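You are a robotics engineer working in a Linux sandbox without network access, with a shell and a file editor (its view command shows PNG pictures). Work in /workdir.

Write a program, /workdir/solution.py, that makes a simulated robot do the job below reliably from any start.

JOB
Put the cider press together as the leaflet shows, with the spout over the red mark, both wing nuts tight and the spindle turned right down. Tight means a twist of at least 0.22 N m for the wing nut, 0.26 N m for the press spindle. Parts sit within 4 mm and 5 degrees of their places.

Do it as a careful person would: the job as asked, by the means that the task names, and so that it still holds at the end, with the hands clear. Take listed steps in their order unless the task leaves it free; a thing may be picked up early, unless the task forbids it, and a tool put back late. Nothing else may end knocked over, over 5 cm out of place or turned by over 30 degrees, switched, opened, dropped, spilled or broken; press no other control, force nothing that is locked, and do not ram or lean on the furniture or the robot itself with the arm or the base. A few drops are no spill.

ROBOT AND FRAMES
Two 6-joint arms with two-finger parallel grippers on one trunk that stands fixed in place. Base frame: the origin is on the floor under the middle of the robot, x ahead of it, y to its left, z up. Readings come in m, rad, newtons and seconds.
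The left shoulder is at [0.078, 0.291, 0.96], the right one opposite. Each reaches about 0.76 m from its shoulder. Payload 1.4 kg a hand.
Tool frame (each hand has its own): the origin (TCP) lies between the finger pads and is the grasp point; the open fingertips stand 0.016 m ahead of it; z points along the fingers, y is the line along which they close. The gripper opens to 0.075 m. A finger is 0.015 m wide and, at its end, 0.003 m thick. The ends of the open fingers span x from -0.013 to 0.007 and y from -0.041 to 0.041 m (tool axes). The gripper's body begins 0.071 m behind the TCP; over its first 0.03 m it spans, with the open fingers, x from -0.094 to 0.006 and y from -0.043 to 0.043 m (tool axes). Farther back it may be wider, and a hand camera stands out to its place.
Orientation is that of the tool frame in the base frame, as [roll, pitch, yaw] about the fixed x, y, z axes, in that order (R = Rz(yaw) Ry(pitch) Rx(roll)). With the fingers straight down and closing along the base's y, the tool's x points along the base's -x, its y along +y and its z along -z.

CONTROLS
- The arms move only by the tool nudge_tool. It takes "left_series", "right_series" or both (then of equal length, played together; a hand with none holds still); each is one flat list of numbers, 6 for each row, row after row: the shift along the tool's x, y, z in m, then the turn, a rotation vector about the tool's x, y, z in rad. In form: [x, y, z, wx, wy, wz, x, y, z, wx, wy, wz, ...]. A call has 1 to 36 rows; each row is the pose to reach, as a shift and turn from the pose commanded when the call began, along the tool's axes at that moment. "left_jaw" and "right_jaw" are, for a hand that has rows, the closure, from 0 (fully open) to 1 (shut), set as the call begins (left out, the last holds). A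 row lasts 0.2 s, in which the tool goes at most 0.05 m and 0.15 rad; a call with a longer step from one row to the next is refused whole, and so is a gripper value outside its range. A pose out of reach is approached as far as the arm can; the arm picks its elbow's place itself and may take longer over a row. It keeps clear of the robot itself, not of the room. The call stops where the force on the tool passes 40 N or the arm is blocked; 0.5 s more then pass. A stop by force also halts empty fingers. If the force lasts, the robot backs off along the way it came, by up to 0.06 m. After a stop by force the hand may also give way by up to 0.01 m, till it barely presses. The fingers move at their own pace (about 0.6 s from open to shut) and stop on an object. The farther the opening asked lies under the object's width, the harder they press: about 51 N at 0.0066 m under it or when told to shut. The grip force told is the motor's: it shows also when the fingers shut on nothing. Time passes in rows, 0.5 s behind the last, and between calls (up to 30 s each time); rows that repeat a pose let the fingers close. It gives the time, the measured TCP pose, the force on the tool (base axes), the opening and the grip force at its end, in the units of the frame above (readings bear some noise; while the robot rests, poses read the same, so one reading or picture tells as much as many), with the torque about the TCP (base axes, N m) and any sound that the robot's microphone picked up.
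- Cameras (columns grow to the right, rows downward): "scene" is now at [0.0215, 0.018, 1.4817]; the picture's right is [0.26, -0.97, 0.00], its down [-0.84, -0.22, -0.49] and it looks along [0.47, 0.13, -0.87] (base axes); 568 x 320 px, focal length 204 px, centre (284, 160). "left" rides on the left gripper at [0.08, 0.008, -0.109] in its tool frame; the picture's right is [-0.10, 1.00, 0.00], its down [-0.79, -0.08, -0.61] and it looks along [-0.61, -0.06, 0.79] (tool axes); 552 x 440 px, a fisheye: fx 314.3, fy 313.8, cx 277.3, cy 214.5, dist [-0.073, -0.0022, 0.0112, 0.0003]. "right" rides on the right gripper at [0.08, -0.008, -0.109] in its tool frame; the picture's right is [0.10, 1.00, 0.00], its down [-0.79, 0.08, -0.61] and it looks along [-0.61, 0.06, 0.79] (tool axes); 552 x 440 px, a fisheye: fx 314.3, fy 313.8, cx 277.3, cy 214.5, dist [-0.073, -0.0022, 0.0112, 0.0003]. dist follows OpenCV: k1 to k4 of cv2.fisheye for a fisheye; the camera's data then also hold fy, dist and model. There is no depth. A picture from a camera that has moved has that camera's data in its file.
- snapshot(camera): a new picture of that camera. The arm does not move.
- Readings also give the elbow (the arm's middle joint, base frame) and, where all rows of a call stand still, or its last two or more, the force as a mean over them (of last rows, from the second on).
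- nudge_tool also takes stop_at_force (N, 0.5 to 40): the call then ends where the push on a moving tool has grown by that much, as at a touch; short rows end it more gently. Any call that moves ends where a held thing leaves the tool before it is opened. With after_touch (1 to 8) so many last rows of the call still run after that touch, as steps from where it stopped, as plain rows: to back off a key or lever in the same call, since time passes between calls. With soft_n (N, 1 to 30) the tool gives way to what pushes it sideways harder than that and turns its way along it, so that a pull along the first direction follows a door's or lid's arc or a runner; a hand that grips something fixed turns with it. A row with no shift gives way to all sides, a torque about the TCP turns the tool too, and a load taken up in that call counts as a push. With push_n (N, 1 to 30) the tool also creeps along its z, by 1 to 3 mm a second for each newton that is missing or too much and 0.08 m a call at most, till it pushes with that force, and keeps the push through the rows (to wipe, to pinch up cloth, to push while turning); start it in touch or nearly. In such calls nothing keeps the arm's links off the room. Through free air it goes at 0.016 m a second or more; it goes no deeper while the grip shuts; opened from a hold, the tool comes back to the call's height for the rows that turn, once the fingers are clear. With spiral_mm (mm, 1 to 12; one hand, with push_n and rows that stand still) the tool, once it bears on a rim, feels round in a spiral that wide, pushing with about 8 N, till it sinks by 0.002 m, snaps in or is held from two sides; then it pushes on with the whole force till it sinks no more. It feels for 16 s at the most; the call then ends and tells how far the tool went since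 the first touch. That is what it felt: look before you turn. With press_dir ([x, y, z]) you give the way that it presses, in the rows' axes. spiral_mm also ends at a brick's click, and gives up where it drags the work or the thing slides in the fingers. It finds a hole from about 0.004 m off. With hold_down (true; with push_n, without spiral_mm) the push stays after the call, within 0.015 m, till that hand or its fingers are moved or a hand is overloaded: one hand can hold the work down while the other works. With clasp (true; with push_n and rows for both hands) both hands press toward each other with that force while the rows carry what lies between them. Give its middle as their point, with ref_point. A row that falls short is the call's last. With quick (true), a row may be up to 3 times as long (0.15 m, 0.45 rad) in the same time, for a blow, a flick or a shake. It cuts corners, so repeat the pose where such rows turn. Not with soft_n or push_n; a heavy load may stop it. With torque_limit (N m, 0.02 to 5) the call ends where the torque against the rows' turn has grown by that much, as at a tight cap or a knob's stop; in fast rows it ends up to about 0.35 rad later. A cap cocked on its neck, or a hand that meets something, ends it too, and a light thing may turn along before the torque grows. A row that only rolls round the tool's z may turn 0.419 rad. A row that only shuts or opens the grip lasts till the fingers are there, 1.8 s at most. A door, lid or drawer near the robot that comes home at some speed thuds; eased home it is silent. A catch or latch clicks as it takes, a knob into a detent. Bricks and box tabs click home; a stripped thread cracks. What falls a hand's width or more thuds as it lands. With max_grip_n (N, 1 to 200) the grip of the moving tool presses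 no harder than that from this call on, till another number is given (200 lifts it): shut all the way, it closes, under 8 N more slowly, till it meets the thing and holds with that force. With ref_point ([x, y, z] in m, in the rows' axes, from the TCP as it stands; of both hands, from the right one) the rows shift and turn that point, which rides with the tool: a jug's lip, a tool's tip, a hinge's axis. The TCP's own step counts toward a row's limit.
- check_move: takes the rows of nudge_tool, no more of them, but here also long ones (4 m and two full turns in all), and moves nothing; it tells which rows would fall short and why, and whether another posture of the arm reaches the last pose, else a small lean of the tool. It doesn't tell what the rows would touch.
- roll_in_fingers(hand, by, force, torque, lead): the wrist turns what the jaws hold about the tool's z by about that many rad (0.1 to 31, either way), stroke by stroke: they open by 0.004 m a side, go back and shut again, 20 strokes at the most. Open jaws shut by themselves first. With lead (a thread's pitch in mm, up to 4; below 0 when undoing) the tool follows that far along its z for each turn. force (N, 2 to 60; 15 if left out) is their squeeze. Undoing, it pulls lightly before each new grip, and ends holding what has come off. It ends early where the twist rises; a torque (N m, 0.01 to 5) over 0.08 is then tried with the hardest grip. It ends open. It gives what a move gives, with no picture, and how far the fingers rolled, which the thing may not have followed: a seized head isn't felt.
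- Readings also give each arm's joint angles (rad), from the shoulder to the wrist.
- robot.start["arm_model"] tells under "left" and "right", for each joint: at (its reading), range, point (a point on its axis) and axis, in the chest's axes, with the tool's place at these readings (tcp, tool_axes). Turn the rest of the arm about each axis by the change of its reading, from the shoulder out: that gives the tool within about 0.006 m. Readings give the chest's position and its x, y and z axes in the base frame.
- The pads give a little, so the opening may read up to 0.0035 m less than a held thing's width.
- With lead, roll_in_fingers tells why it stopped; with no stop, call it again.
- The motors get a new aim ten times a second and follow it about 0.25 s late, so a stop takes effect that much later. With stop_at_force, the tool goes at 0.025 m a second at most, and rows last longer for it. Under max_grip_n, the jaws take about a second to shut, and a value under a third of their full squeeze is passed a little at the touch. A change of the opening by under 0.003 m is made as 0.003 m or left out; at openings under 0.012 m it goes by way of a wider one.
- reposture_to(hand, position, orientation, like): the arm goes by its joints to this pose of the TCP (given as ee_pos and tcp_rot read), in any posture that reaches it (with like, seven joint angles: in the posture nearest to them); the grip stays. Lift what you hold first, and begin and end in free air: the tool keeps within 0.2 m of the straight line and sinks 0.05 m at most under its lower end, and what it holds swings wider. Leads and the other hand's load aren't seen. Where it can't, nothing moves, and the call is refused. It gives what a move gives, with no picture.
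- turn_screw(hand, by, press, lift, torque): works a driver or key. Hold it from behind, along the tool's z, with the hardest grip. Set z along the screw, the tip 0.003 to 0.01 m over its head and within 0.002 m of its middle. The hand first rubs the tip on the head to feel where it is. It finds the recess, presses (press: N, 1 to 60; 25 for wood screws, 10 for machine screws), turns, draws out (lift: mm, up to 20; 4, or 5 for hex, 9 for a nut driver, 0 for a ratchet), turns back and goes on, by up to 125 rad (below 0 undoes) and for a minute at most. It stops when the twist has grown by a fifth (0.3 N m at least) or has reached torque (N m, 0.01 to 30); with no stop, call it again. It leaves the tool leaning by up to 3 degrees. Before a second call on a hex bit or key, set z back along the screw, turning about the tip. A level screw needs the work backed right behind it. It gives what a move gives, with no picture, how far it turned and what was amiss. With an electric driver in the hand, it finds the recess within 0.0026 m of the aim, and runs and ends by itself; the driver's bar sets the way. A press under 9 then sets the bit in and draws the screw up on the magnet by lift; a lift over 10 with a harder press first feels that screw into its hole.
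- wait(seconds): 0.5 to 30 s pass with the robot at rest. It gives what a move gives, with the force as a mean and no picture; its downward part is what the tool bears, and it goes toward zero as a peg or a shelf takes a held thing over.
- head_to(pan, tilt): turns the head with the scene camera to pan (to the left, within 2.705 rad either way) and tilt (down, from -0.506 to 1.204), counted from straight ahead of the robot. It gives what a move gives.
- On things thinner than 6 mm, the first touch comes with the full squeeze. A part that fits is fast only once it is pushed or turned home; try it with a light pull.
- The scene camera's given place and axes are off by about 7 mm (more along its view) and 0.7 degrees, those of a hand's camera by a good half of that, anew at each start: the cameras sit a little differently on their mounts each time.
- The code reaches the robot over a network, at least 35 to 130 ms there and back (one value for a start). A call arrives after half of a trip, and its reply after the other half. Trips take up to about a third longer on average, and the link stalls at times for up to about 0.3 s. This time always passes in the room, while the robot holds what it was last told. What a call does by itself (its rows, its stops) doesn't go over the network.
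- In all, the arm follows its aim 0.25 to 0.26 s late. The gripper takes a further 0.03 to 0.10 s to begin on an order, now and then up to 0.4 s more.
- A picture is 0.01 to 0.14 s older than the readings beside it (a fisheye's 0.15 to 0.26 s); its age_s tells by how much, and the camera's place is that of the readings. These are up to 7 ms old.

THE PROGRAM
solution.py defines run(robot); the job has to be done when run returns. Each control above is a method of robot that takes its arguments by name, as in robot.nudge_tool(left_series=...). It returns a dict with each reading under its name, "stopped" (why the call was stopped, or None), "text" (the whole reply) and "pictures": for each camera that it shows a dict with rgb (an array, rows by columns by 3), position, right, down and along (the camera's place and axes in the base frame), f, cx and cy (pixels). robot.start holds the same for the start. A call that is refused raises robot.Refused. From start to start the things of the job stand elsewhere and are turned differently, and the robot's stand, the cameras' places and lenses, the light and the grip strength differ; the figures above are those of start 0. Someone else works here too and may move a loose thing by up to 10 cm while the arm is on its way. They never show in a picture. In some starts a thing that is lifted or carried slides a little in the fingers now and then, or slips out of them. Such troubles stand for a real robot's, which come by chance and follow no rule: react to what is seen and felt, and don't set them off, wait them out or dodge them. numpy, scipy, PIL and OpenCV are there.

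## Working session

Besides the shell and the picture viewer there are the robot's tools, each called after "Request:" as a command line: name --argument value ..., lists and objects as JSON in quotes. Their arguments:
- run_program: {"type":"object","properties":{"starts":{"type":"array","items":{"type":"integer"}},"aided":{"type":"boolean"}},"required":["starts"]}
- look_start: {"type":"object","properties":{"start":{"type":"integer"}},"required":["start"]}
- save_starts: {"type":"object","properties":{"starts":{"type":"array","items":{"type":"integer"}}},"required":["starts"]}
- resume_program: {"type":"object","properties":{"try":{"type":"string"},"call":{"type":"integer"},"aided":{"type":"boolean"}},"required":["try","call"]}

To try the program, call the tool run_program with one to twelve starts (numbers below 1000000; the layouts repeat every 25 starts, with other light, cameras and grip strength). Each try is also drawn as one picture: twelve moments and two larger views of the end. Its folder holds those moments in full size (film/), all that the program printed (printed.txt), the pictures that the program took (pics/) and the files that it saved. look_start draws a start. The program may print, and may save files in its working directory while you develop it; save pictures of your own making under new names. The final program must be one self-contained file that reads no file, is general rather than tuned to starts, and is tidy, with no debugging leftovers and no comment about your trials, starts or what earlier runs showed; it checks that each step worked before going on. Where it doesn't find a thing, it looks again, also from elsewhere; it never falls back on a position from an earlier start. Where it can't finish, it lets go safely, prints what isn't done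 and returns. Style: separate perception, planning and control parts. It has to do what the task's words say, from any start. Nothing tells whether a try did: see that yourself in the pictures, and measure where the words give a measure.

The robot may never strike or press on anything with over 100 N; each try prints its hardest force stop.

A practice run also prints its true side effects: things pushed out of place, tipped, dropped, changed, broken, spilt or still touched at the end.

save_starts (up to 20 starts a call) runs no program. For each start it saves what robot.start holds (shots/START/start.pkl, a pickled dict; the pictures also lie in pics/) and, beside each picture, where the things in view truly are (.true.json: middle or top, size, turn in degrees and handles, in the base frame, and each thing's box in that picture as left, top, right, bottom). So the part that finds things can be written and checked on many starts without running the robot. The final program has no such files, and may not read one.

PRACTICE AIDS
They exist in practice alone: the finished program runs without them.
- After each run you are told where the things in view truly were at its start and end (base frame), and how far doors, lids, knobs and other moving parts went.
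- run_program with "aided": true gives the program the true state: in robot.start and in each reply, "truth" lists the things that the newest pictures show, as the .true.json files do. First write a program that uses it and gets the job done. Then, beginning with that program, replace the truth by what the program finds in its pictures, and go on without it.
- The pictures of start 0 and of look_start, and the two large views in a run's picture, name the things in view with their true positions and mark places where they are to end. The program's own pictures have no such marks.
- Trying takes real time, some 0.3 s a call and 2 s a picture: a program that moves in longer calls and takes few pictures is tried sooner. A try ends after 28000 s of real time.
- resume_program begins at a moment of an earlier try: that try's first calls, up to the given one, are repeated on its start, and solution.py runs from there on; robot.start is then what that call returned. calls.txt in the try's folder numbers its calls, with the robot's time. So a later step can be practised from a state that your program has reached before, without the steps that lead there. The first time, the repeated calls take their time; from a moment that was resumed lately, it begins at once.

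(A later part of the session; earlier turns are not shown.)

```bash
cd /workdir && sed -n 330,540p src/30_planning.py; cat src/40_control.py
```

```text
                cost = np.minimum(cost, self.best_move(body, anyhow, spots, LIFT)[0])
        middles = apply(spots, body.shape.middle)[:, 0]
        cost = np.minimum(cost, 20 * (1 + np.min([norm(middles - arm.base) for arm in self.world.arms.values()], 0)))
        return cost + 50 * np.maximum(VERGE - self.inset(body, spots), 0)

    def picks(self, body, grasps, rise=LIFT):
        """For each hand, the cost of taking the body up by each of the grasps."""
        return {side: self.rate_grasps(side, body, grasps, body.pose[None], rise)[0] + grasps.cost for side in self.world.arms}

    def transfer(self, body):
        """The next move of the body: straight to a seat, or to a spot from which it gets there. None if there is none."""
        grasps, (goals, entry) = grasps_of(body.kind), seats(self.world, body)
        here = self.picks(body, grasps, entry + HOVER if body.fitted else LIFT)
        picks = {side: self.shortlist(grasps, cost, 4000 // len(goals)) for side, cost in here.items()}
        costs, moves = self.best_move(body, picks, goals, entry + HOVER)
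        best, move = costs.min(), moves[costs.argmin()]
        move = move and move._replace(final=True)
        if best < GOOD or not np.isfinite(list(here.values())).any():
            return move
        spots = self.free_spots(body, 200)
        first, moves = self.best_move(body, {side: self.shortlist(grasps, cost, 60) for side, cost in here.items()}, spots, LIFT)
        usable = np.flatnonzero(np.isfinite(first))
        total = 0.3 * first[usable] + self.prospects(body, spots[usable]) + 0.5 if len(usable) else [np.inf]
        return moves[usable[np.argmin(total)]] if np.min(total) < best else move

    def righting(self, body):
        """The move that leaves a fallen body most nearly upright; None if there is none."""
        grasps, spots = grasps_of(body.kind, WEAK), self.higher_lies(body, 400)
        picks = {side: self.shortlist(grasps, cost, 50) for side, cost in self.picks(body, grasps).items()}
        costs, moves = self.best_move(body, picks, spots, LIFT)
        return moves[np.argmin(costs + np.linspace(0, 8, len(spots)))] if len(spots) else None

    def handle(self, body):
        """The move that shifts a part in the press back into its seat; None if there is none."""
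        grasps = grasps_of(body.kind, WEAK)
        least, side, index = min((cost.min(), side, cost.argmin()) for side, cost in self.picks(body, grasps, 0.003).items())
        return Move(side, select(grasps, index), nearest_seat(self.world, body, CREEP), True) if least < np.inf else None

    def best_place(self, body, grasp, poses, rise):
        """Which of the poses suits the body as it now sits in the hand; None if the hand gets it to none."""
        cost = self.rate_grasps(body.hand, body, held_as(body, grasp), poses, rise, 0.2)[:, 0]
        cost += 0.3 * gap(poses, self.world.place_of(body))[1]
        if body.kind in THREADS:
            cost -= 0.3 * self.runs(body.hand, body, held_as(body, grasp, len(poses)), poses, np.pi / 2)[0]
        return cost.argmin() if np.isfinite(cost).any() else None

    def resting_place(self, body, grasp, wanted):
        """Where the held body can be laid down: at a wanted spot, at a roomy one, at any free one, or about here."""
        here = self.world.place_of(body)[:2, 3] + np.array([[-0.05], [0.05]])
        choices = (self.free_spots(body, count, area) for count, area in ((300, YARD), (3000, YARD), (3000, here)))
        for spots in itertools.chain([] if wanted is None else [wanted[None]], choices):
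            index = self.best_place(body, grasp, shift(z=0.004) @ spots, LIFT)      # the fingertips may graze the table
            if index is not None:
                return spots[index]
        raise Trouble(f"no place to put the {body.kind} down")

    # ---- hauls: short ways in a loose grasp, for things that lie badly

    def loose_grasps(self, side, body, least_ease):
        """Grasps, askew ones too, into which the hand comes down from straight above; the best first."""
        pinches, arm, count = pinches_of(body.kind), self.world.arms[side], 80000
        low, high = np.array([(-4, 0.003, 0.009, -0.4, -0.4), (4, 0.013, 0.016, 0.4, 0.4)])
        index, draws = self.rng.integers(len(pinches.cost), size=count), self.rng.uniform(low, high, (count, 5))
        draws[:, 3:] *= self.rng.random((count, 1))
        tools = body.pose @ varied(select(pinches, index), *draws.T).pose
        best = np.flatnonzero((tools[:, 2, 2] < -0.3) & (arm.ideal_joints(tools)[1] > 0))[:2500]
        for scatter in (0, 0.1, 0.04, 0.02):
            index, draws = index[best], draws[best]
            draws = np.clip(draws + scatter * self.rng.normal(0, [1.2, 0.02, 0.02, 0.8, 0.8], draws.shape), low, high)
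            grasps = varied(select(pinches, index), *draws.T)
            if not len(index):
                return grasps
            descent = shift(z=np.linspace(0, LIFT, 5)) @ (body.pose @ grasps.pose)[:, None]
            ease, cost = self.judge(side, descent, grasps.opening, [])
            ease = np.minimum(ease, 2 + hand_room(body.shape, grasps.pose, grasps.opening - 0.006) / 0.0005)
            square = varied(select(pinches, index), *draws.T[:3])
            ease[~shuts_freely(body.shape, square)] = -np.inf
            shove = np.maximum(-self.body_room(body, body.pose @ grasps.pose @ inv(square.pose)), 0)
            order = np.argsort(0.3 * np.minimum(cost + grasps.cost, 20) - np.minimum(ease, 2) + 80 * shove)
            best = order[:40].repeat(15)
        return select(grasps, order[ease[order] > least_ease][:60])

    def barred(self, body):
        """Whether the hands will hardly get at the body once its turn has come."""
        with self.at_turn_of(body):
            return not (np.isfinite(list(self.picks(body, grasps_of(body.kind)).values())).any()
                        or any(len(self.loose_grasps(side, body, 1.5).cost) for side in self.world.arms))

    def hauls(self, side, body, least_ease, count=1500):
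        """Ways by which a hand can drag the body, or hop it, to a free spot; with the grasps and the costs."""
        grasps = self.loose_grasps(side, body, least_ease)
        if not len(grasps.cost):
            return []
        grasps = select(grasps, self.rng.integers(len(grasps.cost), size=count))
        x, y, yaw = self.rng.uniform([-0.15, -0.15, -1.2], [0.05, 0.15, 1.2], (count, 3)).T[..., None] * np.r_[0, 0:1:9j, 1]
        rise = np.where((grasps.cost < WEAK) & (self.rng.random(count) < 0.6), HOP, 0.002)
        ways = body.level_axes @ upright(x, y, np.outer(rise, np.r_[0, [1] * 9, 0]), yaw) @ inv(body.level_axes)
        tools = ways @ (body.pose @ grasps.pose)[:, None]
        cost = self.rate(side, np.hstack([tools, shift(z=LIFT) @ tools[:, -1:]]), grasps.opening, [body], least_ease)
        cost += 0.5 * grasps.cost + 5 * np.hypot(x, y)[:, -1] + 0.5 * np.abs(yaw[:, -1])
        good = np.flatnonzero(np.isfinite(cost) & (self.inset(body, ways[:, -1] @ body.pose) > 0))[:400]
        room = self.body_room(body, ways[good] @ body.pose) if len(good) else np.zeros((0, 1))
        good = good[(room.min(1) > np.minimum(room[:, 0] - 0.001, 0.004)) & (room[:, -1] > 0.008)][:80]
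        return [(Haul(side, select(grasps, i), ways[i]), cost[i]) for i in good]

    def haul(self, body, eases):
        """The haul that leaves the body best placed, at the first of the eases at which there is one; or else None."""
        for least_ease in eases:
            found = [entry for side in self.world.arms for entry in self.hauls(side, body, least_ease)]
            if found:
                hauls, costs = zip(*found)
                ends = np.array([haul.way[-1] for haul in hauls]) @ body.pose
                return hauls[np.argmin(0.5 * np.array(costs) + self.prospects(body, ends))]
        return None

    # ---- screws

    def runs(self, side, body, grasps, poses, most, least_ease=1.0):
        """For each grasp of a screw at its pose, how far the hand turns it clockwise, and that stroke's cost."""
        steps, total = np.full(len(grasps.pose), -1), np.zeros(len(grasps.pose))
        left = np.arange(len(steps))
        for step in range(int(most / STEP) + 1):
            tools = (poses @ screwed(body.kind, step * STEP) @ grasps.pose)[left]
            cost = self.rate(side, np.stack([tools, shift(z=CLEAR) @ tools], 1), grasps.opening[left], [body], least_ease)
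            left, cost = left[np.isfinite(cost)], cost[np.isfinite(cost)]
            steps[left], total[left] = step, total[left] + cost
        return steps * STEP, total / np.maximum(steps + 1, 1) + grasps.cost

    def stroke(self, body, most, busy):
        """The best hand, grasp and angle for turning a screw on; the hand that is already busy there is preferred."""
        grasps, found = twists_of(body.kind), []
        for side in self.world.arms:
            runs, costs = self.runs(side, body, grasps, plumb(body.pose), most)
            merit = np.where(runs > 0, 2 * np.log(np.maximum(runs, STEP)) - costs + 2 * (side == busy), -np.inf)
            found.append((merit.max(), side, select(grasps, merit.argmax()), runs[merit.argmax()]))
        if max(found)[0] == -np.inf:
            raise Trouble(f"no hand can turn the {body.kind}")
        return max(found)[1:]


class Route:
    """The search for a way of one arm that is clear of everything. A vessel in the hand stays upright."""

    WEIGHTS = np.array([0.55, 0.55, 0.4, 0.28, 0.2, 0.14])      # about how far the hand moves for each joint's turn

    def __init__(self, planner, side, goal, opening):
        self.planner, self.side, self.opening, self.rng = planner, side, opening, planner.rng
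        self.arm, self.load = planner.world.arms[side], planner.world.load(side)
        self.level = self.load is not None and self.load.kind in VESSELS
        self.ends = np.array([planner.world.joints[side], goal])
        self.end_room = planner.clearance(side, self.ends, opening, self.load)
        self.end_tools = self.arm.true_chain(self.ends)[-1]
        self.berth = 0.016          # the room that the way keeps, once it is away from its ends

    def _way(self, a, b):
        """The free beginning of the straight way from a to b, and whether that is all of it."""
        q = np.linspace(a, b, int(100 * np.abs(b - a) @ self.WEIGHTS) + 3)
        tools = self.arm.true_chain(q)[-1]
        distance, angle = gap(tools[:, None], self.end_tools)
        needed = np.minimum((self.end_room - 0.002 + 7 * self.berth * (distance + 0.1 * angle)).min(1), self.berth)
        good = self.planner.clearance(self.side, q, self.opening, self.load) > needed
        if self.level:
            good &= tilt_of(tools @ self.load.pose) < tilt_of(self.end_tools @ self.load.pose).max() + 0.2
        return (q[1:], True) if good[1:].all() else (q[1:max(1, good[1:].argmin() - 1)], False)

    def _waypoints(self, count):
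        share = np.clip(self.rng.uniform(-0.6, 1.6, count), 0, 1)[:, None]
        q = self.ends[0] + share * (self.ends[1] - self.ends[0])
        scale = self.rng.uniform(0.1, 1, (count, 1))
        if self.level:
            poses = self.arm.true_chain(q)[-1] @ self.load.pose
            moved = poses[:, :3, 3] + scale * (self.rng.normal(0, 0.08, (count, 3)) + [0, 0, 0.1])
            yaw = yaw_of(poses) + scale[:, 0] ** 2 * self.rng.normal(0, 1.2, count)
            q, margin = self.arm.joints(upright(*moved.T, yaw) @ inv(self.load.pose), 1)
        else:
            q = q + scale * (self.rng.normal(0, [0.25, 0.25, 0.25, 0.3, 0.25, 0.3], (count, 6)) - [0, 0.2, 0.1, 0, 0, 0])
            margin = self.arm.ideal_joints(self.arm.chain(q)[-1])[1]
        q = q[margin > 0.03]
        return q[self.planner.clearance(self.side, q, self.opening, self.load) > self.berth / 2]

    def _grow(self, tree, target):
        """Extends the nearest path of the tree toward the target."""
        path = min(tree, key=lambda path: np.abs(path[-1] - target) @ self.WEIGHTS)
        way, whole = self._way(path[-1], target)
        if len(way):
            tree.append(np.vstack([path, way]))
        return np.vstack([path, way]), whole

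    def _shorten(self, path):
        for _ in range(25):
            i, j = np.sort(np.clip(self.rng.integers(-len(path) // 4, len(path) * 5 // 4, 2), 0, len(path) - 1))
            way, whole = self._way(path[i], path[j])
            if whole and len(way) < j - i:
                path = np.vstack([path[:i + 1], way, path[j + 1:]])
        return path

    def find(self):
        """Closely spaced joint angles from here to the goal. Where no wide way is found, a narrower one will do."""
        trees = [[self.ends[:1]], [self.ends[1:]]]
        for self.berth, count in ((0.016, 120), (0.01, 300), (0.006, 1500)):
            way, whole = self._way(*self.ends)
            if whole:
                return way
            for i, waypoint in enumerate(self._waypoints(count * (1 + 2 * self.level))):
                one, _ = self._grow(trees[i % 2], waypoint)
                other, whole = self._grow(trees[1 - i % 2], one[-1])
                if whole:
                    path = np.vstack([one, other[-2::-1]])
                    return self._shorten(path[::-1] if i % 2 else path)[1:]
        raise Trouble(f"no free way for the {self.side} arm")


# ======================================================================== control

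class Hand:
    """One arm with its gripper and camera. Poses are true ones, unless they are called readings or aims."""

    def __init__(self, robot, world, side):
        self.robot, self.world, self.side = robot, world, side
        self.arm = world.arms[side]
        self._read(robot.start)
        self.aim = self.reading
        self.field = Picture(robot.start["pictures"][side])     # later marks what the camera sees past the open fingers
        self.nominal_mount = inv(self.reading) @ self.field.given

    @property
    def tool(self):
        return self.world.tool(self.side)

    @property
    def joints(self):
        return self.world.joints[self.side]

    def _read(self, reply):
        def value(name):
            return np.array(reply[f"{self.side}_{name}"], float)

        self.reply = reply
        self.reading = pose(Rotation.from_euler("xyz", value("tcp_rot")).as_matrix(), value("ee_pos"))
        self.force, self.moment, self.opening = value("force"), value("moment"), float(value("gripper_width"))
        self.world.arm_moved(self.side, self.arm.ideal_joints(self.reading)[0], self.opening)

    def readings_for(self, T):
        q, margin = self.arm.joints(T)
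        if np.min(margin) < 0:
            raise Trouble(f"a pose is out of the {self.side} arm's reach")
        return self.arm.chain(q)[-1]

    def send(self, aims, opening=None, **options):
        """Runs through the aims, one a row. Returns why the robot stopped, or None."""
        if opening is not None:
            options[f"{self.side}_jaw"] = float(np.clip(1 - opening / OPEN, 0, 1))
        for first in range(0, len(aims), 36):
            part = np.asarray(aims[first:first + 36])
            options[f"{self.side}_series"] = to_twist(inv(self.aim) @ part).ravel().tolist()
            try:
                self._read(self.robot.nudge_tool(**options))
            except self.robot.Refused as refusal:
                raise Trouble(f"a move was refused: {refusal}") from None
            distance, angle = gap(part[-1], self.reading)
            astray = distance > 0.025 or angle > 0.3
            self.aim = self.reading if self.reply["stopped"] or astray else part[-1]
            load = self.world.load(self.side)
            if load and ("left the tool" in (self.reply["stopped"] or "") or self.opening < load.width - 0.008):
                self.world.put(load, self.world.place_of(load))
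                raise Trouble(f"the {load.kind} slipped out of the fingers", load)
            if self.reply["stopped"] or astray:
                return self.reply["stopped"] or "the arm fell short"
        return None

    def paced(self, aims, speed, rests=1):
        """Picks rows from closely spaced aims: at most that many m a row, with a gentle start and end."""
        aims = np.concatenate([self.aim[None], aims])
        distance, angle = gap(aims[:-1], aims[1:])
        progress = np.r_[0, np.cumsum(np.maximum(distance / speed, angle / min(4 * speed, 0.12)))]
        count = int(np.ceil(progress[-1])) + (progress[-1] > 0.4) or 1
        steps = np.minimum(np.minimum(np.arange(count), np.arange(count)[::-1]) + 1, 2)
        rows = []
        for at in np.cumsum(steps) / steps.sum() * progress[-1]:
            i = min(np.searchsorted(progress, at, "right"), len(aims) - 1)
            rows.append(between(aims[i - 1], aims[i], min(1, (at - progress[i - 1]) / (progress[i] - progress[i - 1] + 1e-12))))
        return rows + [aims[-1]] * rests

    def travel(self, path, speed=0.04, opening=None):
        """Goes through closely spaced joint angles in free air."""
        stopped = self.send(self.paced(self.arm.chain(path)[-1], speed), opening)
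        if stopped:
            raise Trouble(f"the {self.side} arm was stopped on its way: {stopped}")
        self.trim()

    def trim(self):
        """In free air, what the reading is off the aim is partly sag or drift; this takes it into account."""
        self.aim = between(self.aim, self.reading, 0.6)

    def follow(self, poses, speed, **options):
        """Goes through closely spaced poses. Returns why the robot stopped, or None."""
        return self.send(self.paced(self.readings_for(poses), speed), **options)

    def slide(self, T, speed=0.01, **options):
        """Goes straight to a pose. Returns why the robot stopped, or None."""
        aims = between(self.aim, self.readings_for(T), np.linspace(0, 1, 11)[1:])
        return self.send(self.paced(aims, speed), **options)

    def glide(self, T, speed=0.015, tolerance=np.inf, about=(0, 0, 0)):
        """Goes straight to a pose through free air, and corrects until a point of the tool is near enough."""
        for _ in range(3):
            stopped = self.slide(T, speed)
            miss = norm(apply(self.tool, about) - apply(T, about))
            if stopped or min(miss, gap(self.tool, T)[0]) > tolerance + 0.005:
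                raise Trouble(f"the {self.side} hand met something")
            self.trim()
            if miss < tolerance:
                break

    def grip(self, opening):
        self.send([self.aim], opening)

    def ease_shut(self):
        """Closes slowly before it squeezes, so that a thing which lies askew isn't flung round."""
        for force in (5, 200):
            self.send([self.aim], 0, max_grip_n=force)

    def relax(self):
        """Stops pressing on what the held thing touches, so that the hand doesn't jump when it opens."""
        self.send([self.reading] * 2)

    def back_off(self, way):
        """Goes by that shift, or by as much of it as is within reach."""
        for share in (1, 0.6, 0.3):
            T = pose(p=share * way) @ self.tool
            if self.arm.joints(T)[1] > 0.01:
                self.slide(T, 0.012)
                return self.trim()

    def look(self):
        picture = Picture(self.robot.snapshot(camera=self.side)["pictures"][self.side])
        self.reading = picture.given @ inv(self.nominal_mount)
        self.world.arm_moved(self.side, self.arm.ideal_joints(self.reading)[0], self.opening)
        return picture

    def learn_mount(self, pictures):
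        mount = self.world.mounts[self.side] = find_mount(self.side, self.nominal_mount, [self.field] + pictures)
        self.field.leave_out(gripper_shape(OPEN), mount, 0.0015)
        self.field.usable = cv2.erode(self.field.usable.astype(np.uint8), np.ones((35, 35))) > 0
```

```bash
cd /workdir && sed -n 1,290p src/50_job.py
```

```text
# ======================================================================== the job

NEAR_HANDS = np.array([(0.43, -0.03), (0.3, 0.48)])     # the middle and the half axes of the area that is searched first
WAY_IN = dict(board=(0.0095, 0.006), spindle=(0.006, 0.001))            # how far a part is tried in, and has to go in

# Before a part's turn: the earlier parts that are straightened, if they lie farther than this from their seats.
STRAIGHTENED = dict(board=dict(basket=0.003), block=dict(basket=0.003, board=0.003), beam=dict(block=0.0021),
                    spindle=dict(block=0.0028))


class Assembly:
    """The steps of the job, each checked by the cameras before the next begins."""

    SNUG, TIGHT = 0.17, 0.4         # the twists, in N m, at which quick and slow strokes end

    def __init__(self, robot):
        self.robot, self.world = robot, World()
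        self.hands = {side: Hand(robot, self.world, side) for side in self.world.arms}
        self.finder, self.planner = Finder(self.world), Planner(self.world)
        self.busy, self.grasp = "left", None

    # ---- getting about and looking

    def go(self, hand, T, opening=None):
        """Takes a free way to the pose. Fingers that are still beside a thing get clear before they open or close."""
        if opening is not None and self.planner.hemmed(hand.side, opening):
            self.rise(hand)
        q, margin = hand.arm.joints(T)
        if margin < 0:
            raise Trouble(f"a pose is out of the {hand.side} arm's reach")
        route = Route(self.planner, hand.side, q, hand.opening if opening is None else opening)
        path = route.find()
        hand.travel(path, min(2.5 * route.berth, 0.025 if route.load else 0.04), opening)

    def rise(self, hand):
        self.go(hand, hand.arm.overhead(*hand.tool[:2, 3], HIGH))

    def park(self, hand):
        T = hand.arm.overhead(0.22, 0.5 * hand.arm.sign, HIGH)
        if gap(hand.tool, T)[0] > 0.05:
            self.go(hand, T, OPEN)

    def use(self, side):
        """The hand of that side, with the other one out of its way."""
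        for hand in self.hands.values():
            if hand.side != side:
                self.park(hand)
        self.busy = side
        return self.hands[side]

    def picture(self, hand):
        picture = hand.look()
        picture.leave_out(gripper_shape(hand.opening), self.world.mounts[hand.side], 0.0015)
        return picture

    def look(self, hand, *expected, picture=None, least=World.AGREES):
        """Learns from a picture, and makes sure that the things are about where they are expected."""
        self.world.observe(hand.side, picture or self.picture(hand), expected)
        for body in expected:
            witnesses = [other for other in self.world.known() if other is body or (body.kind == "frame" and other.fitted)]
            if body.support is not None and max(other.support or 0 for other in witnesses) < least:
                raise Trouble(f"the {body.kind} isn't where it should be", body)

    def inspect(self, hand, body):
        """Looks at a part in the press from above, and from another place than the hand is at."""
        X, camera = apply(body.pose, body.shape.marks), hand.tool @ self.world.mounts[hand.side]
        T = self.planner.viewpoint(hand.side, hand.field, X, np.ones(len(X)), [camera[:3, 3]], 0.88)[2]
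        if T is not None:
            self.go(hand, T, OPEN)
            self.world.jostle(0.001)
            self.look(hand, body)

    # ---- finding the things

    def get_ready(self):
        """Takes both hands out of the head camera's view, and finds the tall things with it."""
        for hand in self.hands.values():
            x, y, z = hand.tool[:3, 3]
            hand.travel(np.linspace(hand.joints, hand.arm.joints(hand.arm.overhead(x, y, max(z, 1.04)))[0], 20), opening=OPEN)
        for hand in self.hands.values():
            first = hand.look()
            self.park(hand)
            hand.learn_mount([first, hand.look()])
        for pan, tilt in ((0.15, 1.0), (0.0, 0.9), (0.35, 1.15), (-0.15, 1.1)):
            self.robot.head_to(pan=pan, tilt=tilt)
            self.robot.wait(seconds=0.5)
            self.finder.search("scene", Picture(self.robot.snapshot(camera="scene")["pictures"]["scene"]))
            if self.world["frame"].pose is not None and self.world["leaflet"].pose is not None:
                return
        raise Trouble("the frame and the leaflet aren't both to be seen")

    def survey(self, around, reach, first=()):
        """Looks from one place after another, first with the hands named, until each thing is found from two places."""
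        spots = grid(WORKPLACE, 0.03, TABLE + 0.015).reshape(-1, 3)
        hope, taken = 0.01 + np.exp(-norm((spots[:, :2] - around[:2]) / reach) ** 4), []
        for count in range(24):
            unsure = [body for body in self.world.bodies if not body.sure]
            if count >= len(first) and not unsure:
                return
            sides = first[count:count + 1] or list(self.hands)
            for body in unsure if count == len(first) + 5 else ():
                body.lies = all_lies_of(body.kind) if body.kind in ORDER else body.lies
            new_hand = count < len(first) and first[count] not in first[:count]
            aims = {body: (not body.sure) + 0.05 * (count < len(first)) + 10 * (new_hand and body.kind == "frame")
                    for body in self.world.known()[:-1]}
            X = np.vstack([spots] + [apply(body.pose, body.shape.marks) for body in aims])
            weights = np.concatenate([hope / hope.sum() * sum(body.pose is None for body in unsure)]
                                     + [np.full(len(body.shape.marks), aim / len(body.shape.marks)) for body, aim in aims.items()])
            worth, side, T = max(self.planner.viewpoint(side, self.hands[side].field, X, weights * (1 + 0.4 * (side == self.busy)),
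                                                        taken, 1.0 if first[count:] else 0.88) for side in sides)
            if T is None:
                break
            hand = self.use(side)
            self.go(hand, T, OPEN)
            picture = self.picture(hand)
            self.finder.search(side, picture)
            taken.append(picture.pose[:3, 3])
            hope *= 1 - 0.9 * self.planner.sight(hand.field, picture.pose[None], spots, hidden=True)[0]
        raise Trouble("not found: " + ", ".join(body.kind for body in self.world.bodies if not body.sure), tries=4)

    # ---- taking and placing

    def reach_for(self, hand, body, grasp, approach, least_ease):
        """Takes the open hand to the body; approach(share) is its pose with that share of the way in still to go."""
        self.go(hand, approach(1), grasp.opening)
        self.world.shake(body, 0.001, 0.02)
        self.look(hand, body)
        if self.planner.rate(hand.side, approach(np.array([0, 0.5]))[None], grasp.opening, [body], least_ease)[0] == np.inf:
            raise Trouble(f"the {body.kind} calls for another grasp")
        self.grasp = grasp
        hand.glide(approach(0.5))
        hand.glide(approach(0), 0.008, 0.002)
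        self.look(hand, body, least=0.25)
        if gap(hand.tool, approach(0))[0] > 0.0015:
            hand.glide(approach(0), tolerance=0.0015)

    def pinch(self, hand, body, grasp, play=0.0035):
        if body.fitted and body.kind in THREADS:
            hand.grip(0)
        else:
            hand.ease_shut()
        if abs(hand.opening - grasp.width + 0.001) > play:
            raise Trouble(f"the fingers didn't get the {body.kind}", body)

    def release(self, hand, rise=None):
        """Opens the fingers as far as they were before the pinch. They rise that far, or else leave by a free way."""
        grasp, self.grasp = self.grasp, None
        hand.grip(grasp.opening)
        hand.back_off(rise * EZ if rise else self.planner.way_out(hand.side))

    def grab(self, hand, body, grasp):
        self.reach_for(hand, body, grasp, lambda share: body.pose @ grasp.pose @ shift(z=-BACK * share), 0.3)
        self.pinch(hand, body, grasp)
        self.world.take(body, hand.side, grasp)

    def pick(self, hand, body, grasp):
        rise = seats(self.world, body)[1] + HOVER if body.fitted else LIFT
        self.grab(hand, body, grasp)
        hand.glide(shift(z=rise) @ hand.tool, 0.008)
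        self.look(hand, body)

    def catch(self, hand, body, grasp):
        """Comes down on the body from straight above, and pinches it in a loose grasp."""
        planned = body.pose @ grasp.pose

        def approach(share):
            return shift(z=LIFT * share) @ pose(planned[:3, :3], (body.pose @ grasp.pose)[:3, 3])

        self.reach_for(hand, body, grasp, approach, 0.0)
        self.pinch(hand, body, grasp, 0.0035 + 0.15 * grasp.width)

    def haul(self, body, haul):
        """Takes the body a short way over the table, as it lies."""
        hand = self.use(haul.side)
        self.catch(hand, body, haul.grasp)
        before, axes = hand.tool, body.level_axes
        hand.follow(np.vstack([between(A, B, np.arange(1, 5) / 4) for A, B in itertools.pairwise(haul.way @ before)]), 0.01)
        move = level_move(axes, hand.tool @ inv(before) @ axes)
        hand.relax()
        self.release(hand, LIFT)
        self.world.lay(body, move @ body.pose, resting(0.002, 0.05))
        self.look(hand, body)

    def bring(self, hand, body, goal, tolerance):
        hand.glide(goal @ inv(body.pose), 0.005, tolerance, body.pose[:3, 3])

    def line_up(self, hand, body, goal, height, aside=np.zeros(3)):
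        """Holds the body that far above its goal, until a picture shows that it is lined up."""
        for _ in range(5):
            self.bring(hand, body, pose(p=aside + height * EZ) @ goal(), 0.001)
            self.look(hand, body)
            if norm((self.world.place_of(body) - goal())[:2, 3] - aside[:2]) < 0.0009:
                break

    def enters(self, hand, body, goal, entry, aside):
        """Lowers the body a little into its way in, a board also past the other one, and tells whether it went."""
        depth, least = WAY_IN.get(body.kind, (0.006, 0.0025))
        mouth = pose(p=aside + entry * EZ) @ goal()
        hand.slide(shift(z=-depth) @ mouth @ inv(body.pose), 0.003)
        self.world.slide(body, 0.0005, 0.02)
        self.look(hand, body)
        return (apply(mouth, body.shape.bulk) - apply(self.world.place_of(body), body.shape.bulk))[:, 2].min() > least

    def centred(self, hand, body, goal, tolerance):
        """Shifts a nut that bears on its rod toward the axis, and tells whether a picture shows it that near."""
        for tries_left in (2, 1, 0):
            self.world.slide(body, 0.0003, 0.01)
            self.look(hand, body)
            miss = (self.world.place_of(body) - goal())[:3, 3] * [1, 1, 0]
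            if norm(miss) < 0.0014 or norm(miss) > 0.006 or not tries_left:
                return norm(miss) < tolerance
            hand.send([pose(p=-0.8 * miss) @ hand.aim] * 2)

    def start_screw(self, hand, body, goal):
        """Presses the screw on its thread, gives it a first turn and lets go, unless it is a nut that is off its rod."""
        hand.slide(shift(z=-0.003) @ goal() @ inv(body.pose), 0.005)
        if body.kind == "nut" and not self.centred(hand, body, goal, 0.002):
            return False
        run = self.planner.runs(hand.side, body, held_as(body, self.grasp), plumb(self.world.place_of(body)), np.pi)[0][0]
        turned = self.twist(hand, body, run, 0.025, self.SNUG, 0.0025)[0] if run > STEP else 0.0
        if body.kind == "nut" and not self.centred(hand, body, goal, 0.003):
            return False
        self.world.put(body, goal() @ screwed(body.kind, turned), resting(0.0006, 0.1, 0.0015, 0.005), self.world["frame"])
        body.fitted = True
        self.release(hand)
        self.world.jostle(0.0007)
        return True

    def set_down(self, hand, body, goal):
        """Lowers the body the rest of the way into its seat, and lets go."""
        if body.kind in ("pan", "basket", "board"):
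            self.line_up(hand, body, goal, 0.002)
        hand.slide(shift(z=-0.0015) @ goal() @ inv(body.pose), 0.005)
        self.let_go(hand, body, goal(), self.world["frame"])
        return True

    def seat(self, hand, body):
        """Brings the held body into the press. Tells whether the hand gets it there as it holds it."""
        frame, finish = self.world["frame"], self.start_screw if body.kind in THREADS else self.set_down
        for attempt in range(4):
            poses, entry = seats(self.world, body)
            index = self.planner.best_place(body, self.grasp, poses, entry + HOVER)
            if index is None:
                break

            def goal():
                return seats(self.world, body)[0][index]

            self.go(hand, shift(z=entry + HOVER) @ goal() @ inv(body.pose))
            self.world.slide(body, 0.0005, 0.015)
            self.look(hand, body, frame)
            aside = 0.0008 * bool(attempt) * apply(turn(EZ, 2.1 * attempt), EX)
            self.line_up(hand, body, goal, entry + 0.003, aside)
            if (entry < 0.004 or self.enters(hand, body, goal, entry, aside)) and finish(hand, body, goal):
                return True
            hand.glide(shift(z=HOVER) @ hand.tool, 0.005)
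            self.world.jostle(0.001)
            self.look(hand, body, frame)
        return False

    def set_aside(self, hand, body, spot=None):
        """Lays the held body on the table, at the given spot if the hand gets it there."""
        spot = self.planner.resting_place(body, self.grasp, spot)
        self.go(hand, shift(z=LIFT) @ spot @ inv(body.pose))
        self.look(hand, body)
        hand.glide(shift(z=0.004) @ spot @ inv(body.pose), 0.008)
        hand.slide(shift(z=-0.0015) @ spot @ inv(body.pose), 0.005)
        self.let_go(hand, body, spot)

    def let_go(self, hand, body, rest, base=None):
        """Lets go of the body, and looks whether it has come to rest as it should or lies askew."""
        world, left = self.world, self.world.place_of(body)
        world.put(body, left)
        hand.relax()
        self.release(hand)
        world.jostle(0.0007 if base else 0.0)
        picture = self.picture(hand)
        world.lay(body, shift(*(left - rest)[:2, 3]) @ rest, resting(0.0015, 0.03, 0.0005, 0.005), base)
        world.doubt(hand.side, picture, body, [0.003, 0.003, 0.003, 0.1, 0.1, 0.05])
        for other in world.parts() if base else ():
            if other.fitted and other.kind in STACK:
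                world.doubt(hand.side, picture, other, resting(0.002, 0.002 / other.shape.radius))
        body.fitted = base is not None
        self.look(hand, *([base] if base else []), body, picture=picture)

    def shift_home(self, hand, body, move):
        """Slides a part of the stack, with what lies on it, into its seat."""
        world, frame, above = self.world, self.world["frame"], STACK[STACK.index(body.kind) + 1:]
```

```bash
cd /workdir && sed -n 290,490p src/50_job.py; cat dev/hooks.py dev/full.py
```

```text
        world, frame, above = self.world, self.world["frame"], STACK[STACK.index(body.kind) + 1:]
        riders = {other: inv(body.pose) @ other.pose for other in world.parts() if other.fitted and other.kind in above}
        home = inv(frame.pose) @ move.goal
        self.grab(hand, body, move.grasp)
        try:
            for _ in range(5):
                self.bring(hand, body, shift(z=0.0005) @ frame.pose @ home, 0.001)
                for other, T in riders.items():
                    world.put(other, world.place_of(body) @ T, resting(0.002, 0.04, 0.001, 0.01), frame)
                self.look(hand)
                if norm((world.place_of(body) - frame.pose @ home)[:2, 3]) < 0.0009:
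                    break
        finally:
            self.let_go(hand, body, frame.pose @ home, frame)

    def strays(self, body, distance, angle=0.058, creep=CREEP / 2):
        """Whether the body lies farther than that from its seat, or too high, tilted or turned."""
        miss = to_twist(inv(nearest_seat(self.world, body, creep)) @ body.pose)
        return norm(miss[:2]) > distance or miss[2] > max(distance, 0.002) or max(norm(miss[3:5]), abs(miss[5])) > angle

    def sits(self, body):
        """Whether the body was seen in its seat."""
        return (body.support or 0) >= World.AGREES and not self.strays(body, 0.0022)

    def carry(self, body):
        """One move of the body: into the press if it can be had so, or else to a spot from which it can."""
        fallen = body.fallen
        move = self.planner.righting(body) if fallen else self.planner.transfer(body)
        if move is None:
            haul = None if body.fitted else self.planner.haul(body, (1.0, 0.6, 0.25))
            if haul is None:
                raise Trouble(f"no hand gets at the {body.kind}", body)
            return self.haul(body, haul)
        hand = self.use(move.side)
        self.pick(hand, body, move.grasp)
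        if not (move.final and self.seat(hand, body)):
            self.set_aside(hand, body, None if move.final else move.goal)
        body.sure = not fallen

    # ---- screws

    def twist(self, hand, body, angle, speed, limit, push=0.0):
        """Turns the pinched screw clockwise. Returns by how much, and whether the twist reached the limit."""
        axis, before = plumb(self.world.place_of(body)), hand.tool
        share = np.linspace(0, 1, 25)[1:]
        way = shift(z=-push * np.minimum(8 * share, 1)) @ axis @ screwed(body.kind, share * angle) @ inv(axis) @ before
        within_reach = np.cumprod(hand.arm.joints(way)[1] > 0.003).sum()
        stopped = hand.follow(way[:max(within_reach, 1)], speed, torque_limit=limit)
        return angle / 2 + wrap(-yaw_of(hand.tool @ inv(before)) - angle / 2), "torque grew" in (stopped or "")

    def see_screw(self, hand, body):
        """Looks at a screw on its thread. If it isn't seen as expected, all its heights and turns are tried."""
        picture, frame = self.picture(hand), self.world["frame"]
        self.look(hand, frame, picture=picture)
        if body.support is not None and body.support < World.AGREES + 0.1:
            likely, home = nearest_seat(self.world, body), TABLE + THREADS[body.kind].home
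            poses = [upright(*likely[:2, 3], z, yaw_of(likely) + angle)
                     for z in np.arange(likely[2, 3], home - 0.002, -0.003) for angle in np.arange(10) * np.pi / 10]
            self.world.choose(hand.side, picture, body, poses, resting(0.0006, 0.1, 0.0012, 0.005), frame)
            self.look(hand, body, picture=picture)

    def stroke(self, body, most, speed, limit, push):
        """Pinches the screw, turns it as far as the arm or the limit lets, and lets go."""
        side, grasp, run = self.planner.stroke(body, most, self.busy)
        hand = self.use(side)
        self.go(hand, shift(z=CLEAR) @ plumb(body.pose) @ grasp.pose, grasp.opening)
        self.see_screw(hand, body)
        self.grasp = grasp
        hand.glide(plumb(body.pose) @ grasp.pose, 0.008, 0.0012)
        self.pinch(hand, body, grasp)
        turned, firm = self.twist(hand, body, run - 0.03, speed, limit, push)
        held = abs(hand.opening - grasp.width + 0.001) < 0.0035
        self.release(hand, CLEAR)
        after = plumb(body.pose) @ screwed(body.kind, turned)
        after[:2, 3] = nearest_seat(self.world, body)[:2, 3]
        self.world.put(body, after, resting(0.0004, 0.06 if held else 0.3, 0.0008, 0.004), self.world["frame"])
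        self.world.jostle(0.00005)
        return turned, firm and held

    def screw_down(self, body):
        """Turns the screw till it is home and holds against the full twist. Tells whether it does."""
        thread, total, snug = THREADS[body.kind], 0.0, False
        most = 2 * np.pi * (3 + (body.pose[2, 3] - TABLE - thread.home) / thread.pitch)
        for _ in range(80):
            if snug:
                turned, firm = self.stroke(body, 0.9, 0.008, self.TIGHT, 0.0)
            else:
                turned, firm = self.stroke(body, 3.4, 0.035, self.SNUG, 0.0025 if total < 7 else 0.0005)
            total += turned
            if snug and firm and body.pose[2, 3] - TABLE < thread.home + 0.003:
                return True
            snug = firm
            if total > most and not firm:
                return False
        raise Trouble(f"the {body.kind} doesn't get tight")

    # ---- the whole

    def free_hands(self):
        """Puts down what a hand holds, or else draws the hand away from what it was at."""
        hand = self.hands[self.busy]
        if self.world.load(hand.side):
            self.set_aside(hand, self.world.load(hand.side))
        elif self.grasp:
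            self.release(hand)

    def recover(self):
        """Frees the hands, and finds what is lost."""
        self.free_hands()
        lost = [body for body in self.world.known() if not body.sure]
        if lost:
            self.rise(self.hands[self.busy])
            around = lost[0].pose[:3, 3]
            for body in lost:
                self.finder.forget(body)
            self.survey(around, 0.13)
        elif not all(body.sure for body in self.world.bodies):
            self.survey(*NEAR_HANDS)

    def keep_at(self, task, body, patience):
        """Takes the task up again after each trouble, till it is done. A part in the press is given up at the third miss."""
        self.planner.shunned, missed, tries = [], [], 0
        while tries < patience:
            try:
                self.recover()
                if task(body):
                    return
                tries += 1
            except Trouble as trouble:
                print(f"Trying again: {trouble}.")
                tries += trouble.tries
                self.planner.shunned.append(self.hands[self.busy].tool)
                missed += [lost for lost in trouble.lost if lost.fitted]
                for lost in trouble.lost:
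                    lost.sure = lost.fitted and lost.kind != "frame" and missed.count(lost) < 3
        raise Trouble(f"the {body.kind} didn't get into its place")

    def fit(self, body):
        """Tells whether the part is in its seat; a screw is first turned tight. If it isn't, it is carried one move on."""
        if body.fitted and (self.screw_down(body) if body.kind in THREADS else self.sits(body)):
            return True
        self.carry(body)
        return False

    def fetch(self, body):
        """Hauls a later part nearer, if a hand gets at it now."""
        haul = self.planner.haul(body, (1.0, 0.6))
        if haul:
            self.haul(body, haul)
        return True

    def straighten(self, limit, body):
        """Shifts a part of the stack back into its seat, if a look from above bears out that it has been moved."""
        if body.fitted and self.strays(body, limit):
            self.inspect(self.hands[self.busy], body)
        move = body.fitted and self.strays(body, limit) and self.planner.handle(body)
        if move:
            self.shift_home(self.use(move.side), body, move)
            self.inspect(self.hands[move.side], body)
        return not (move and self.strays(body, limit))

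    def withdraw(self):
        for step in [self.free_hands] + [functools.partial(self.park, hand) for hand in self.hands.values()]:
            try:
                step()
            except Trouble as trouble:
                print(f"While withdrawing: {trouble}.")

    def prepare(self, body, barred):
        """Before a part's turn, fetches later ones that would be barred, and straightens those that it will rest on."""
        chores = [(self.fetch, other) for other in barred]
        for kind, limit in STRAIGHTENED.get(body.kind, {}).items():
            chores += [(functools.partial(self.straighten, limit), other) for other in self.world.all(kind)]
        for chore, other in chores:
            with contextlib.suppress(Trouble):
                self.keep_at(chore, other, 5)

    def build(self):
        steps = self.world.parts()
        try:
            self.get_ready()
            with contextlib.suppress(Trouble):
                self.survey(*NEAR_HANDS, ["right"] * 3 + ["left"] * 3)
            self.recover()
            self.world.table()
            barred = steps[1:]
            while steps:
                barred = [body for body in barred if body is not steps[0] and self.planner.barred(body)]
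                self.prepare(steps[0], barred)
                self.keep_at(self.fit, steps[0], 16)
                steps.pop(0)
            astray = [body.kind for body in self.world.parts() if body.kind in STACK and self.strays(body, 0.004, 5 * DEG, 0)]
            print(f"Not done: out of its seat by now: {', '.join(astray)}." if astray else
                  "The press is put together, and both nuts and the spindle are tight.")
        except Trouble as trouble:
            print(f"Giving up: {trouble}. Not done: {', '.join(body.kind for body in steps)}.")
        self.withdraw()


def run(robot):
    Assembly(robot).build()


# ---- dev hooks: logging, overlays, state dumps
import pickle, os, time, traceback
np.set_printoptions(precision=1, suppress=True, linewidth=200)
exec(open('/workdir/dev/truth.py').read())
LOGF = open('log.txt', 'w', buffering=1)
_print = print
def log(*a): _print(*a, file=LOGF)
def print(*a):
    log('PRINT', *a)
    if not str(a[0]).startswith('Trying'): _print(str(a[0])[:150])
T0 = time.time()
def overlay(pic, items, scale=2):
    im = np.clip(255 * (pic.rgb[:, :, ::-1] / 255.) ** 0.75, 0, 255).astype(np.uint8)
    im = cv2.resize(im, None, fx=scale, fy=scale, interpolation=cv2.INTER_CUBIC)
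    for i, (shape, M) in enumerate(items):
        o = Outline(pic, shape, M, items[:i] + items[i + 1:])
        if not len(o): continue
        px, n, off, w = o.match(M, 1.5)
        for p, ww in zip((px + 0.5) * scale - 0.5, w):
            u, v = int(round(p[0])), int(round(p[1]))
            im[max(v - 1, 0):v + 1, max(u - 1, 0):u + 1] = (0, 255, 0) if ww > 0.3 else (255, 0, 255)
    return im
SEEN = {}
class Spy:
    def __init__(s, robot, n=0): s.r = robot; s.start = robot.start; s.Refused = robot.Refused; s.n = n; s.truth = None; s.t = 0; s.verbose = False
    def __getattr__(s, name):
        def call(**k):
            r = getattr(s.r, name)(**k); s.n += 1; s.t = r.get('time', s.t)
            if name == 'snapshot': s.truth = r.get('truth'); s.last = r; SEEN.update({(t['name'], tuple(np.round(t['centre'], 2))): t for t in s.truth or [] if t['name'] in NAMES})
            side = 'left' if 'left_series' in k or k.get('hand') == 'left' else 'right'
            if name in ('nudge_tool', 'roll_in_fingers'):
                rows = np.array(k.get(side + '_series', [0] * 6)).reshape(-1, 6)
                o = {a.replace(side + '_', ''): (round(b, 2) if isinstance(b, float) else b) for a, b in k.items() if 'series' not in a and a != 'press_dir'}
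                extra = [l for l in r['text'].split('\n') if not l.startswith(('left', 'right', 'time', 'chest', 'head'))]
                log(f"#{s.n} {s.t:.0f}s {side[0]} n{len(rows)}", rows[-1, :3] * 1e3, rows[-1, 3:] / DEG, o or '', 'F', np.array(r[side + '_force']).round().astype(int), 'M', r[side + '_moment'], 'w', round(r[side + '_gripper_width'] * 1e3, 1), (r['stopped'] or '')[:60], r.get('sound') or '', [e[:80] for e in extra if not e.startswith('stopped')] or '')
            if s.verbose and name != 'snapshot': log('   TEXT', r['text'][:0], {k: v for k, v in r.items() if not k.startswith(('left_', 'right_', 'chest', 'head', 'time', 'text', 'pictures', 'truth')) and v})
            return r
        return call
os.makedirs('ov', exist_ok=True); os.makedirs('state', exist_ok=True)
SPY = None
def dump_world(W): return dict(faults={s: a.faults for s, a in W.arms.items()}, mounts=W.mounts, joints=W.joints, openings=W.openings, head=W.head_fault, cov=W.covariance.astype(np.float64), bodies=[{k: v for k, v in vars(b).items() if k != 'shape'} for b in W.bodies])
def load_world(W, d):
    for s, a in W.arms.items(): a.faults = d['faults'][s]
    W.mounts, W.joints, W.openings, W.head_fault, W.covariance = d['mounts'], d['joints'], d['openings'], d['head'], np.pad(d['cov'], (0, len(W.covariance) - len(d['cov'])))
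    for b, v in zip(W.bodies, d['bodies']): vars(b).update(v)
_observe = World.observe
def observe(W, name, picture, doubted=()):
    only = doubted
    before = {b: W.place_of(b) for b in W.known()}; t = time.process_time()
    pickle.dump((dump_world(W), name, [W.bodies.index(b) for b in only or []]), open(f'state/{SPY.n:03d}.pkl', 'wb'))
    _observe(W, name, picture, only)
    log(f'  see#{SPY.n}', ' '.join(f"{b.kind[:3]}{'*' * bool(b.hand)}{b.support:.2f}" + (f"({gap(before[b], W.place_of(b))[0] * 1e3:.1f}mm,{gap(before[b], W.place_of(b))[1] / DEG:.1f})" if b.hand or gap(before[b], W.place_of(b))[0] > 0.001 else '') for b in W.known() if b.support is not None), f'{time.process_time() - t:.1f}s')
    cv2.imwrite(f'ov/{SPY.n:03d}.jpg', overlay(picture, [(b.shape, M) for b, (M, _) in W.expected(name, picture).items()])[:700], [cv2.IMWRITE_JPEG_QUALITY, 88])
World.observe = observe
def truth_report(W, kinds):
    tr = SPY.truth or []
    for t in tr:
        if NAMES.get(t['name']) in kinds and t['tilt'] < 30:
            n, T = true_pose(t); b = min(W.all(n), key=lambda b: gap(W.place_of(b), T)[0]); F = [true_pose(u)[1] for u in tr if u['name'] == 'press frame'] or [W['frame'].pose]
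            log('  TRUE', n, 'in frame', (inv(F[0]) @ T)[:3, 3] * 1e3, round(yaw_of(inv(F[0]) @ T) / DEG), 'tilt', t['tilt'], 'est', (inv(W['frame'].pose) @ W.place_of(b))[:3, 3] * 1e3, round(yaw_of(inv(W['frame'].pose) @ W.place_of(b)) / DEG))
def save(A, tag):
    pickle.dump((dump_world(A.world), {s: {k: v.usable if k == 'field' else v for k, v in vars(h).items() if k in ('aim', 'reading', 'nominal_mount', 'opening', 'force', 'moment', 'field')} for s, h in A.hands.items()}, A.world.ground, SPY.n, getattr(A, 'extra', None)), open(f'state/{tag}.pkl', 'wb'))
    log('== saved', tag, 'call', SPY.n)
def restore(robot, path):
    global SPY
    w, hands, table, n, extra = pickle.load(open(path, 'rb'))
    SPY = Spy(robot, n); SPY.start = pickle.load(open('/workdir/shots/0/start.pkl', 'rb'))
    A = Assembly(SPY); load_world(A.world, w); A.world.ground = table; A.extra = extra
    for s, h in A.hands.items():
        h.field.usable = hands[s].pop('field', h.field.usable); vars(h).update(hands[s])
    return A
def begin(robot):
    global SPY
    SPY = Spy(robot)
    return Assembly(SPY)
def rel(A, b):
    T = inv(A.world['frame'].pose) @ A.world.place_of(b); return f"{(T[:3, 3] * 1e3).round(1)} yaw {yaw_of(T) / DEG:.0f} tilt {tilt_of(T) / DEG:.1f}"
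def true_rel(A, b):
    tr = [true_pose(t) for t in SPY.truth or [] if t['name'] in NAMES]; F = [T for n, T in tr if n == 'frame'] or [A.world['frame'].pose]
    mine = [T for n, T in tr if n == b.kind]
    if not mine or b.pose is None: return ''
    T = inv(F[0]) @ min(mine, key=lambda T: gap(T, A.world.place_of(b))[0]); return f"TRUE {(T[:3, 3] * 1e3).round().astype(int)} yaw {yaw_of(T) / DEG:.0f} tilt {tilt_of(T) / DEG:.0f}"
def traced(cls, name, show):
    f = getattr(cls, name)
    def g(s, *a, **k):
        t = time.process_time()
        try: r = f(s, *a, **k)
        except Trouble as e: log(f'!! {name}: {e}'); raise
        text = show(s, r, *a)
        if text: log(f'> {name}', text, f'({time.process_time() - t:.0f}s)' if cls is not Assembly and time.process_time() - t > 1.5 else '')
        return r
    setattr(cls, name, g)
def gtext(side, g, T=np.eye(4)): return f'{side[0]} w{g.width * 1e3:.0f} lean {180 - tilt_of(T @ g.pose) / DEG:.0f}'
traced(Planner, 'transfer', lambda s, r, b, *a: b.kind + ' ' + (gtext(r.side, r.grasp, b.pose) + f' final {r.final}' if r else 'NONE'))
traced(Planner, 'righting', lambda s, r, b: f'{b.kind} from {tilt_of(b.pose) / DEG:.0f} ' + (gtext(r.side, r.grasp, b.pose) + f' to {tilt_of(r.goal) / DEG:.0f}' if r else 'NONE'))
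traced(Planner, 'stroke', lambda s, r, b, *a: gtext(r[0], r[1]) + f' run {r[2] / DEG:.0f}')
traced(Route, 'find', lambda s, r: '')
traced(Assembly, 'line_up', lambda s, r, h, b, *a: rel(s, b))
traced(Assembly, 'enters', lambda s, r, h, b, *a: f'{r} ' + rel(s, b))
traced(Assembly, 'let_go', lambda s, r, h, b, *a: f'{b.kind} ' + rel(s, b) + ' ' + true_rel(s, b))
traced(Assembly, 'see_screw', lambda s, r, h, b, *a: rel(s, b) + ' ' + true_rel(s, b))
traced(Assembly, 'twist', lambda s, r, h, b, *a: f'{r[0] / DEG:.0f} of {a[0] / DEG:.0f} limit {a[2]} firm {r[1]}')
traced(Assembly, 'keep_at', lambda s, r, task, b, *a: (save(s, f'fit{s.world.bodies.index(b)}'), f'{b.kind} done at {SPY.t:.0f}s real {time.time() - T0:.0f} cpu {time.process_time():.0f}')[1] if task == s.fit else '')
def htext(r, b):
    if not r: return b.kind + ' NONE'
    D = r.way[-1]; m = apply(b.pose, b.shape.middle)
    return b.kind + ' ' + gtext(r.side, r.grasp, b.pose) + f" c{r.grasp.cost:.1f} {'hop' if r.way[1, 2, 3] > 0.01 else 'drag'} {(apply(D, m) - m) * 1e3} {yaw_of(D) / DEG:.1f}"
traced(Planner, 'haul', lambda s, r, b, *a: htext(r, b))
traced(Planner, 'handle', lambda s, r, b: b.kind + ' ' + (gtext(r[0], r[1], b.pose) if r else 'NONE'))
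traced(Assembly, 'shift_home', lambda s, r, h, b, m: '')
traced(Assembly, 'inspect', lambda s, r, h, b: f'{b.kind} ' + rel(s, b) + ' ' + true_rel(s, b))
traced(Assembly, 'straighten', lambda s, r, l, b: f'{b.kind} {r} ' + rel(s, b) + ' ' + true_rel(s, b))
traced(Assembly, 'centred', lambda s, r, h, b, *a: f'{r} ' + rel(s, b))
traced(Planner, 'hemmed', lambda s, r, *a: 'yes' if r else '')
traced(Planner, 'barred', lambda s, r, b: b.kind if r else '')
traced(Assembly, 'haul', lambda s, r, b, h: f'{b.kind} ' + rel(s, b) + ' ' + true_rel(s, b))
traced(Assembly, 'screw_down', lambda s, r, b: f'{r}')
def codes(W): return ''.join('.' if b.pose is None else b.kind[0].upper() if b.sure else b.kind[0] for b in W.bodies[:-1])
traced(Finder, 'search', lambda s, r, n, p: f'#{SPY.n} {n} {codes(s.world)} {(p.pose[:3, 3] * 100).round().astype(int)}')
traced(Assembly, 'survey', lambda s, r, *a: (save(s, f'survey{SPY.n}'), f'done at {SPY.t:.0f}s real {time.time() - T0:.0f} cpu {time.process_time():.0f}')[1])


def run(robot):
    try: begin(robot).build()
    except Exception: log(traceback.format_exc()); print(traceback.format_exc()[-150:])
    import resource; log('rss', resource.getrusage(0).ru_maxrss // 1024)
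```

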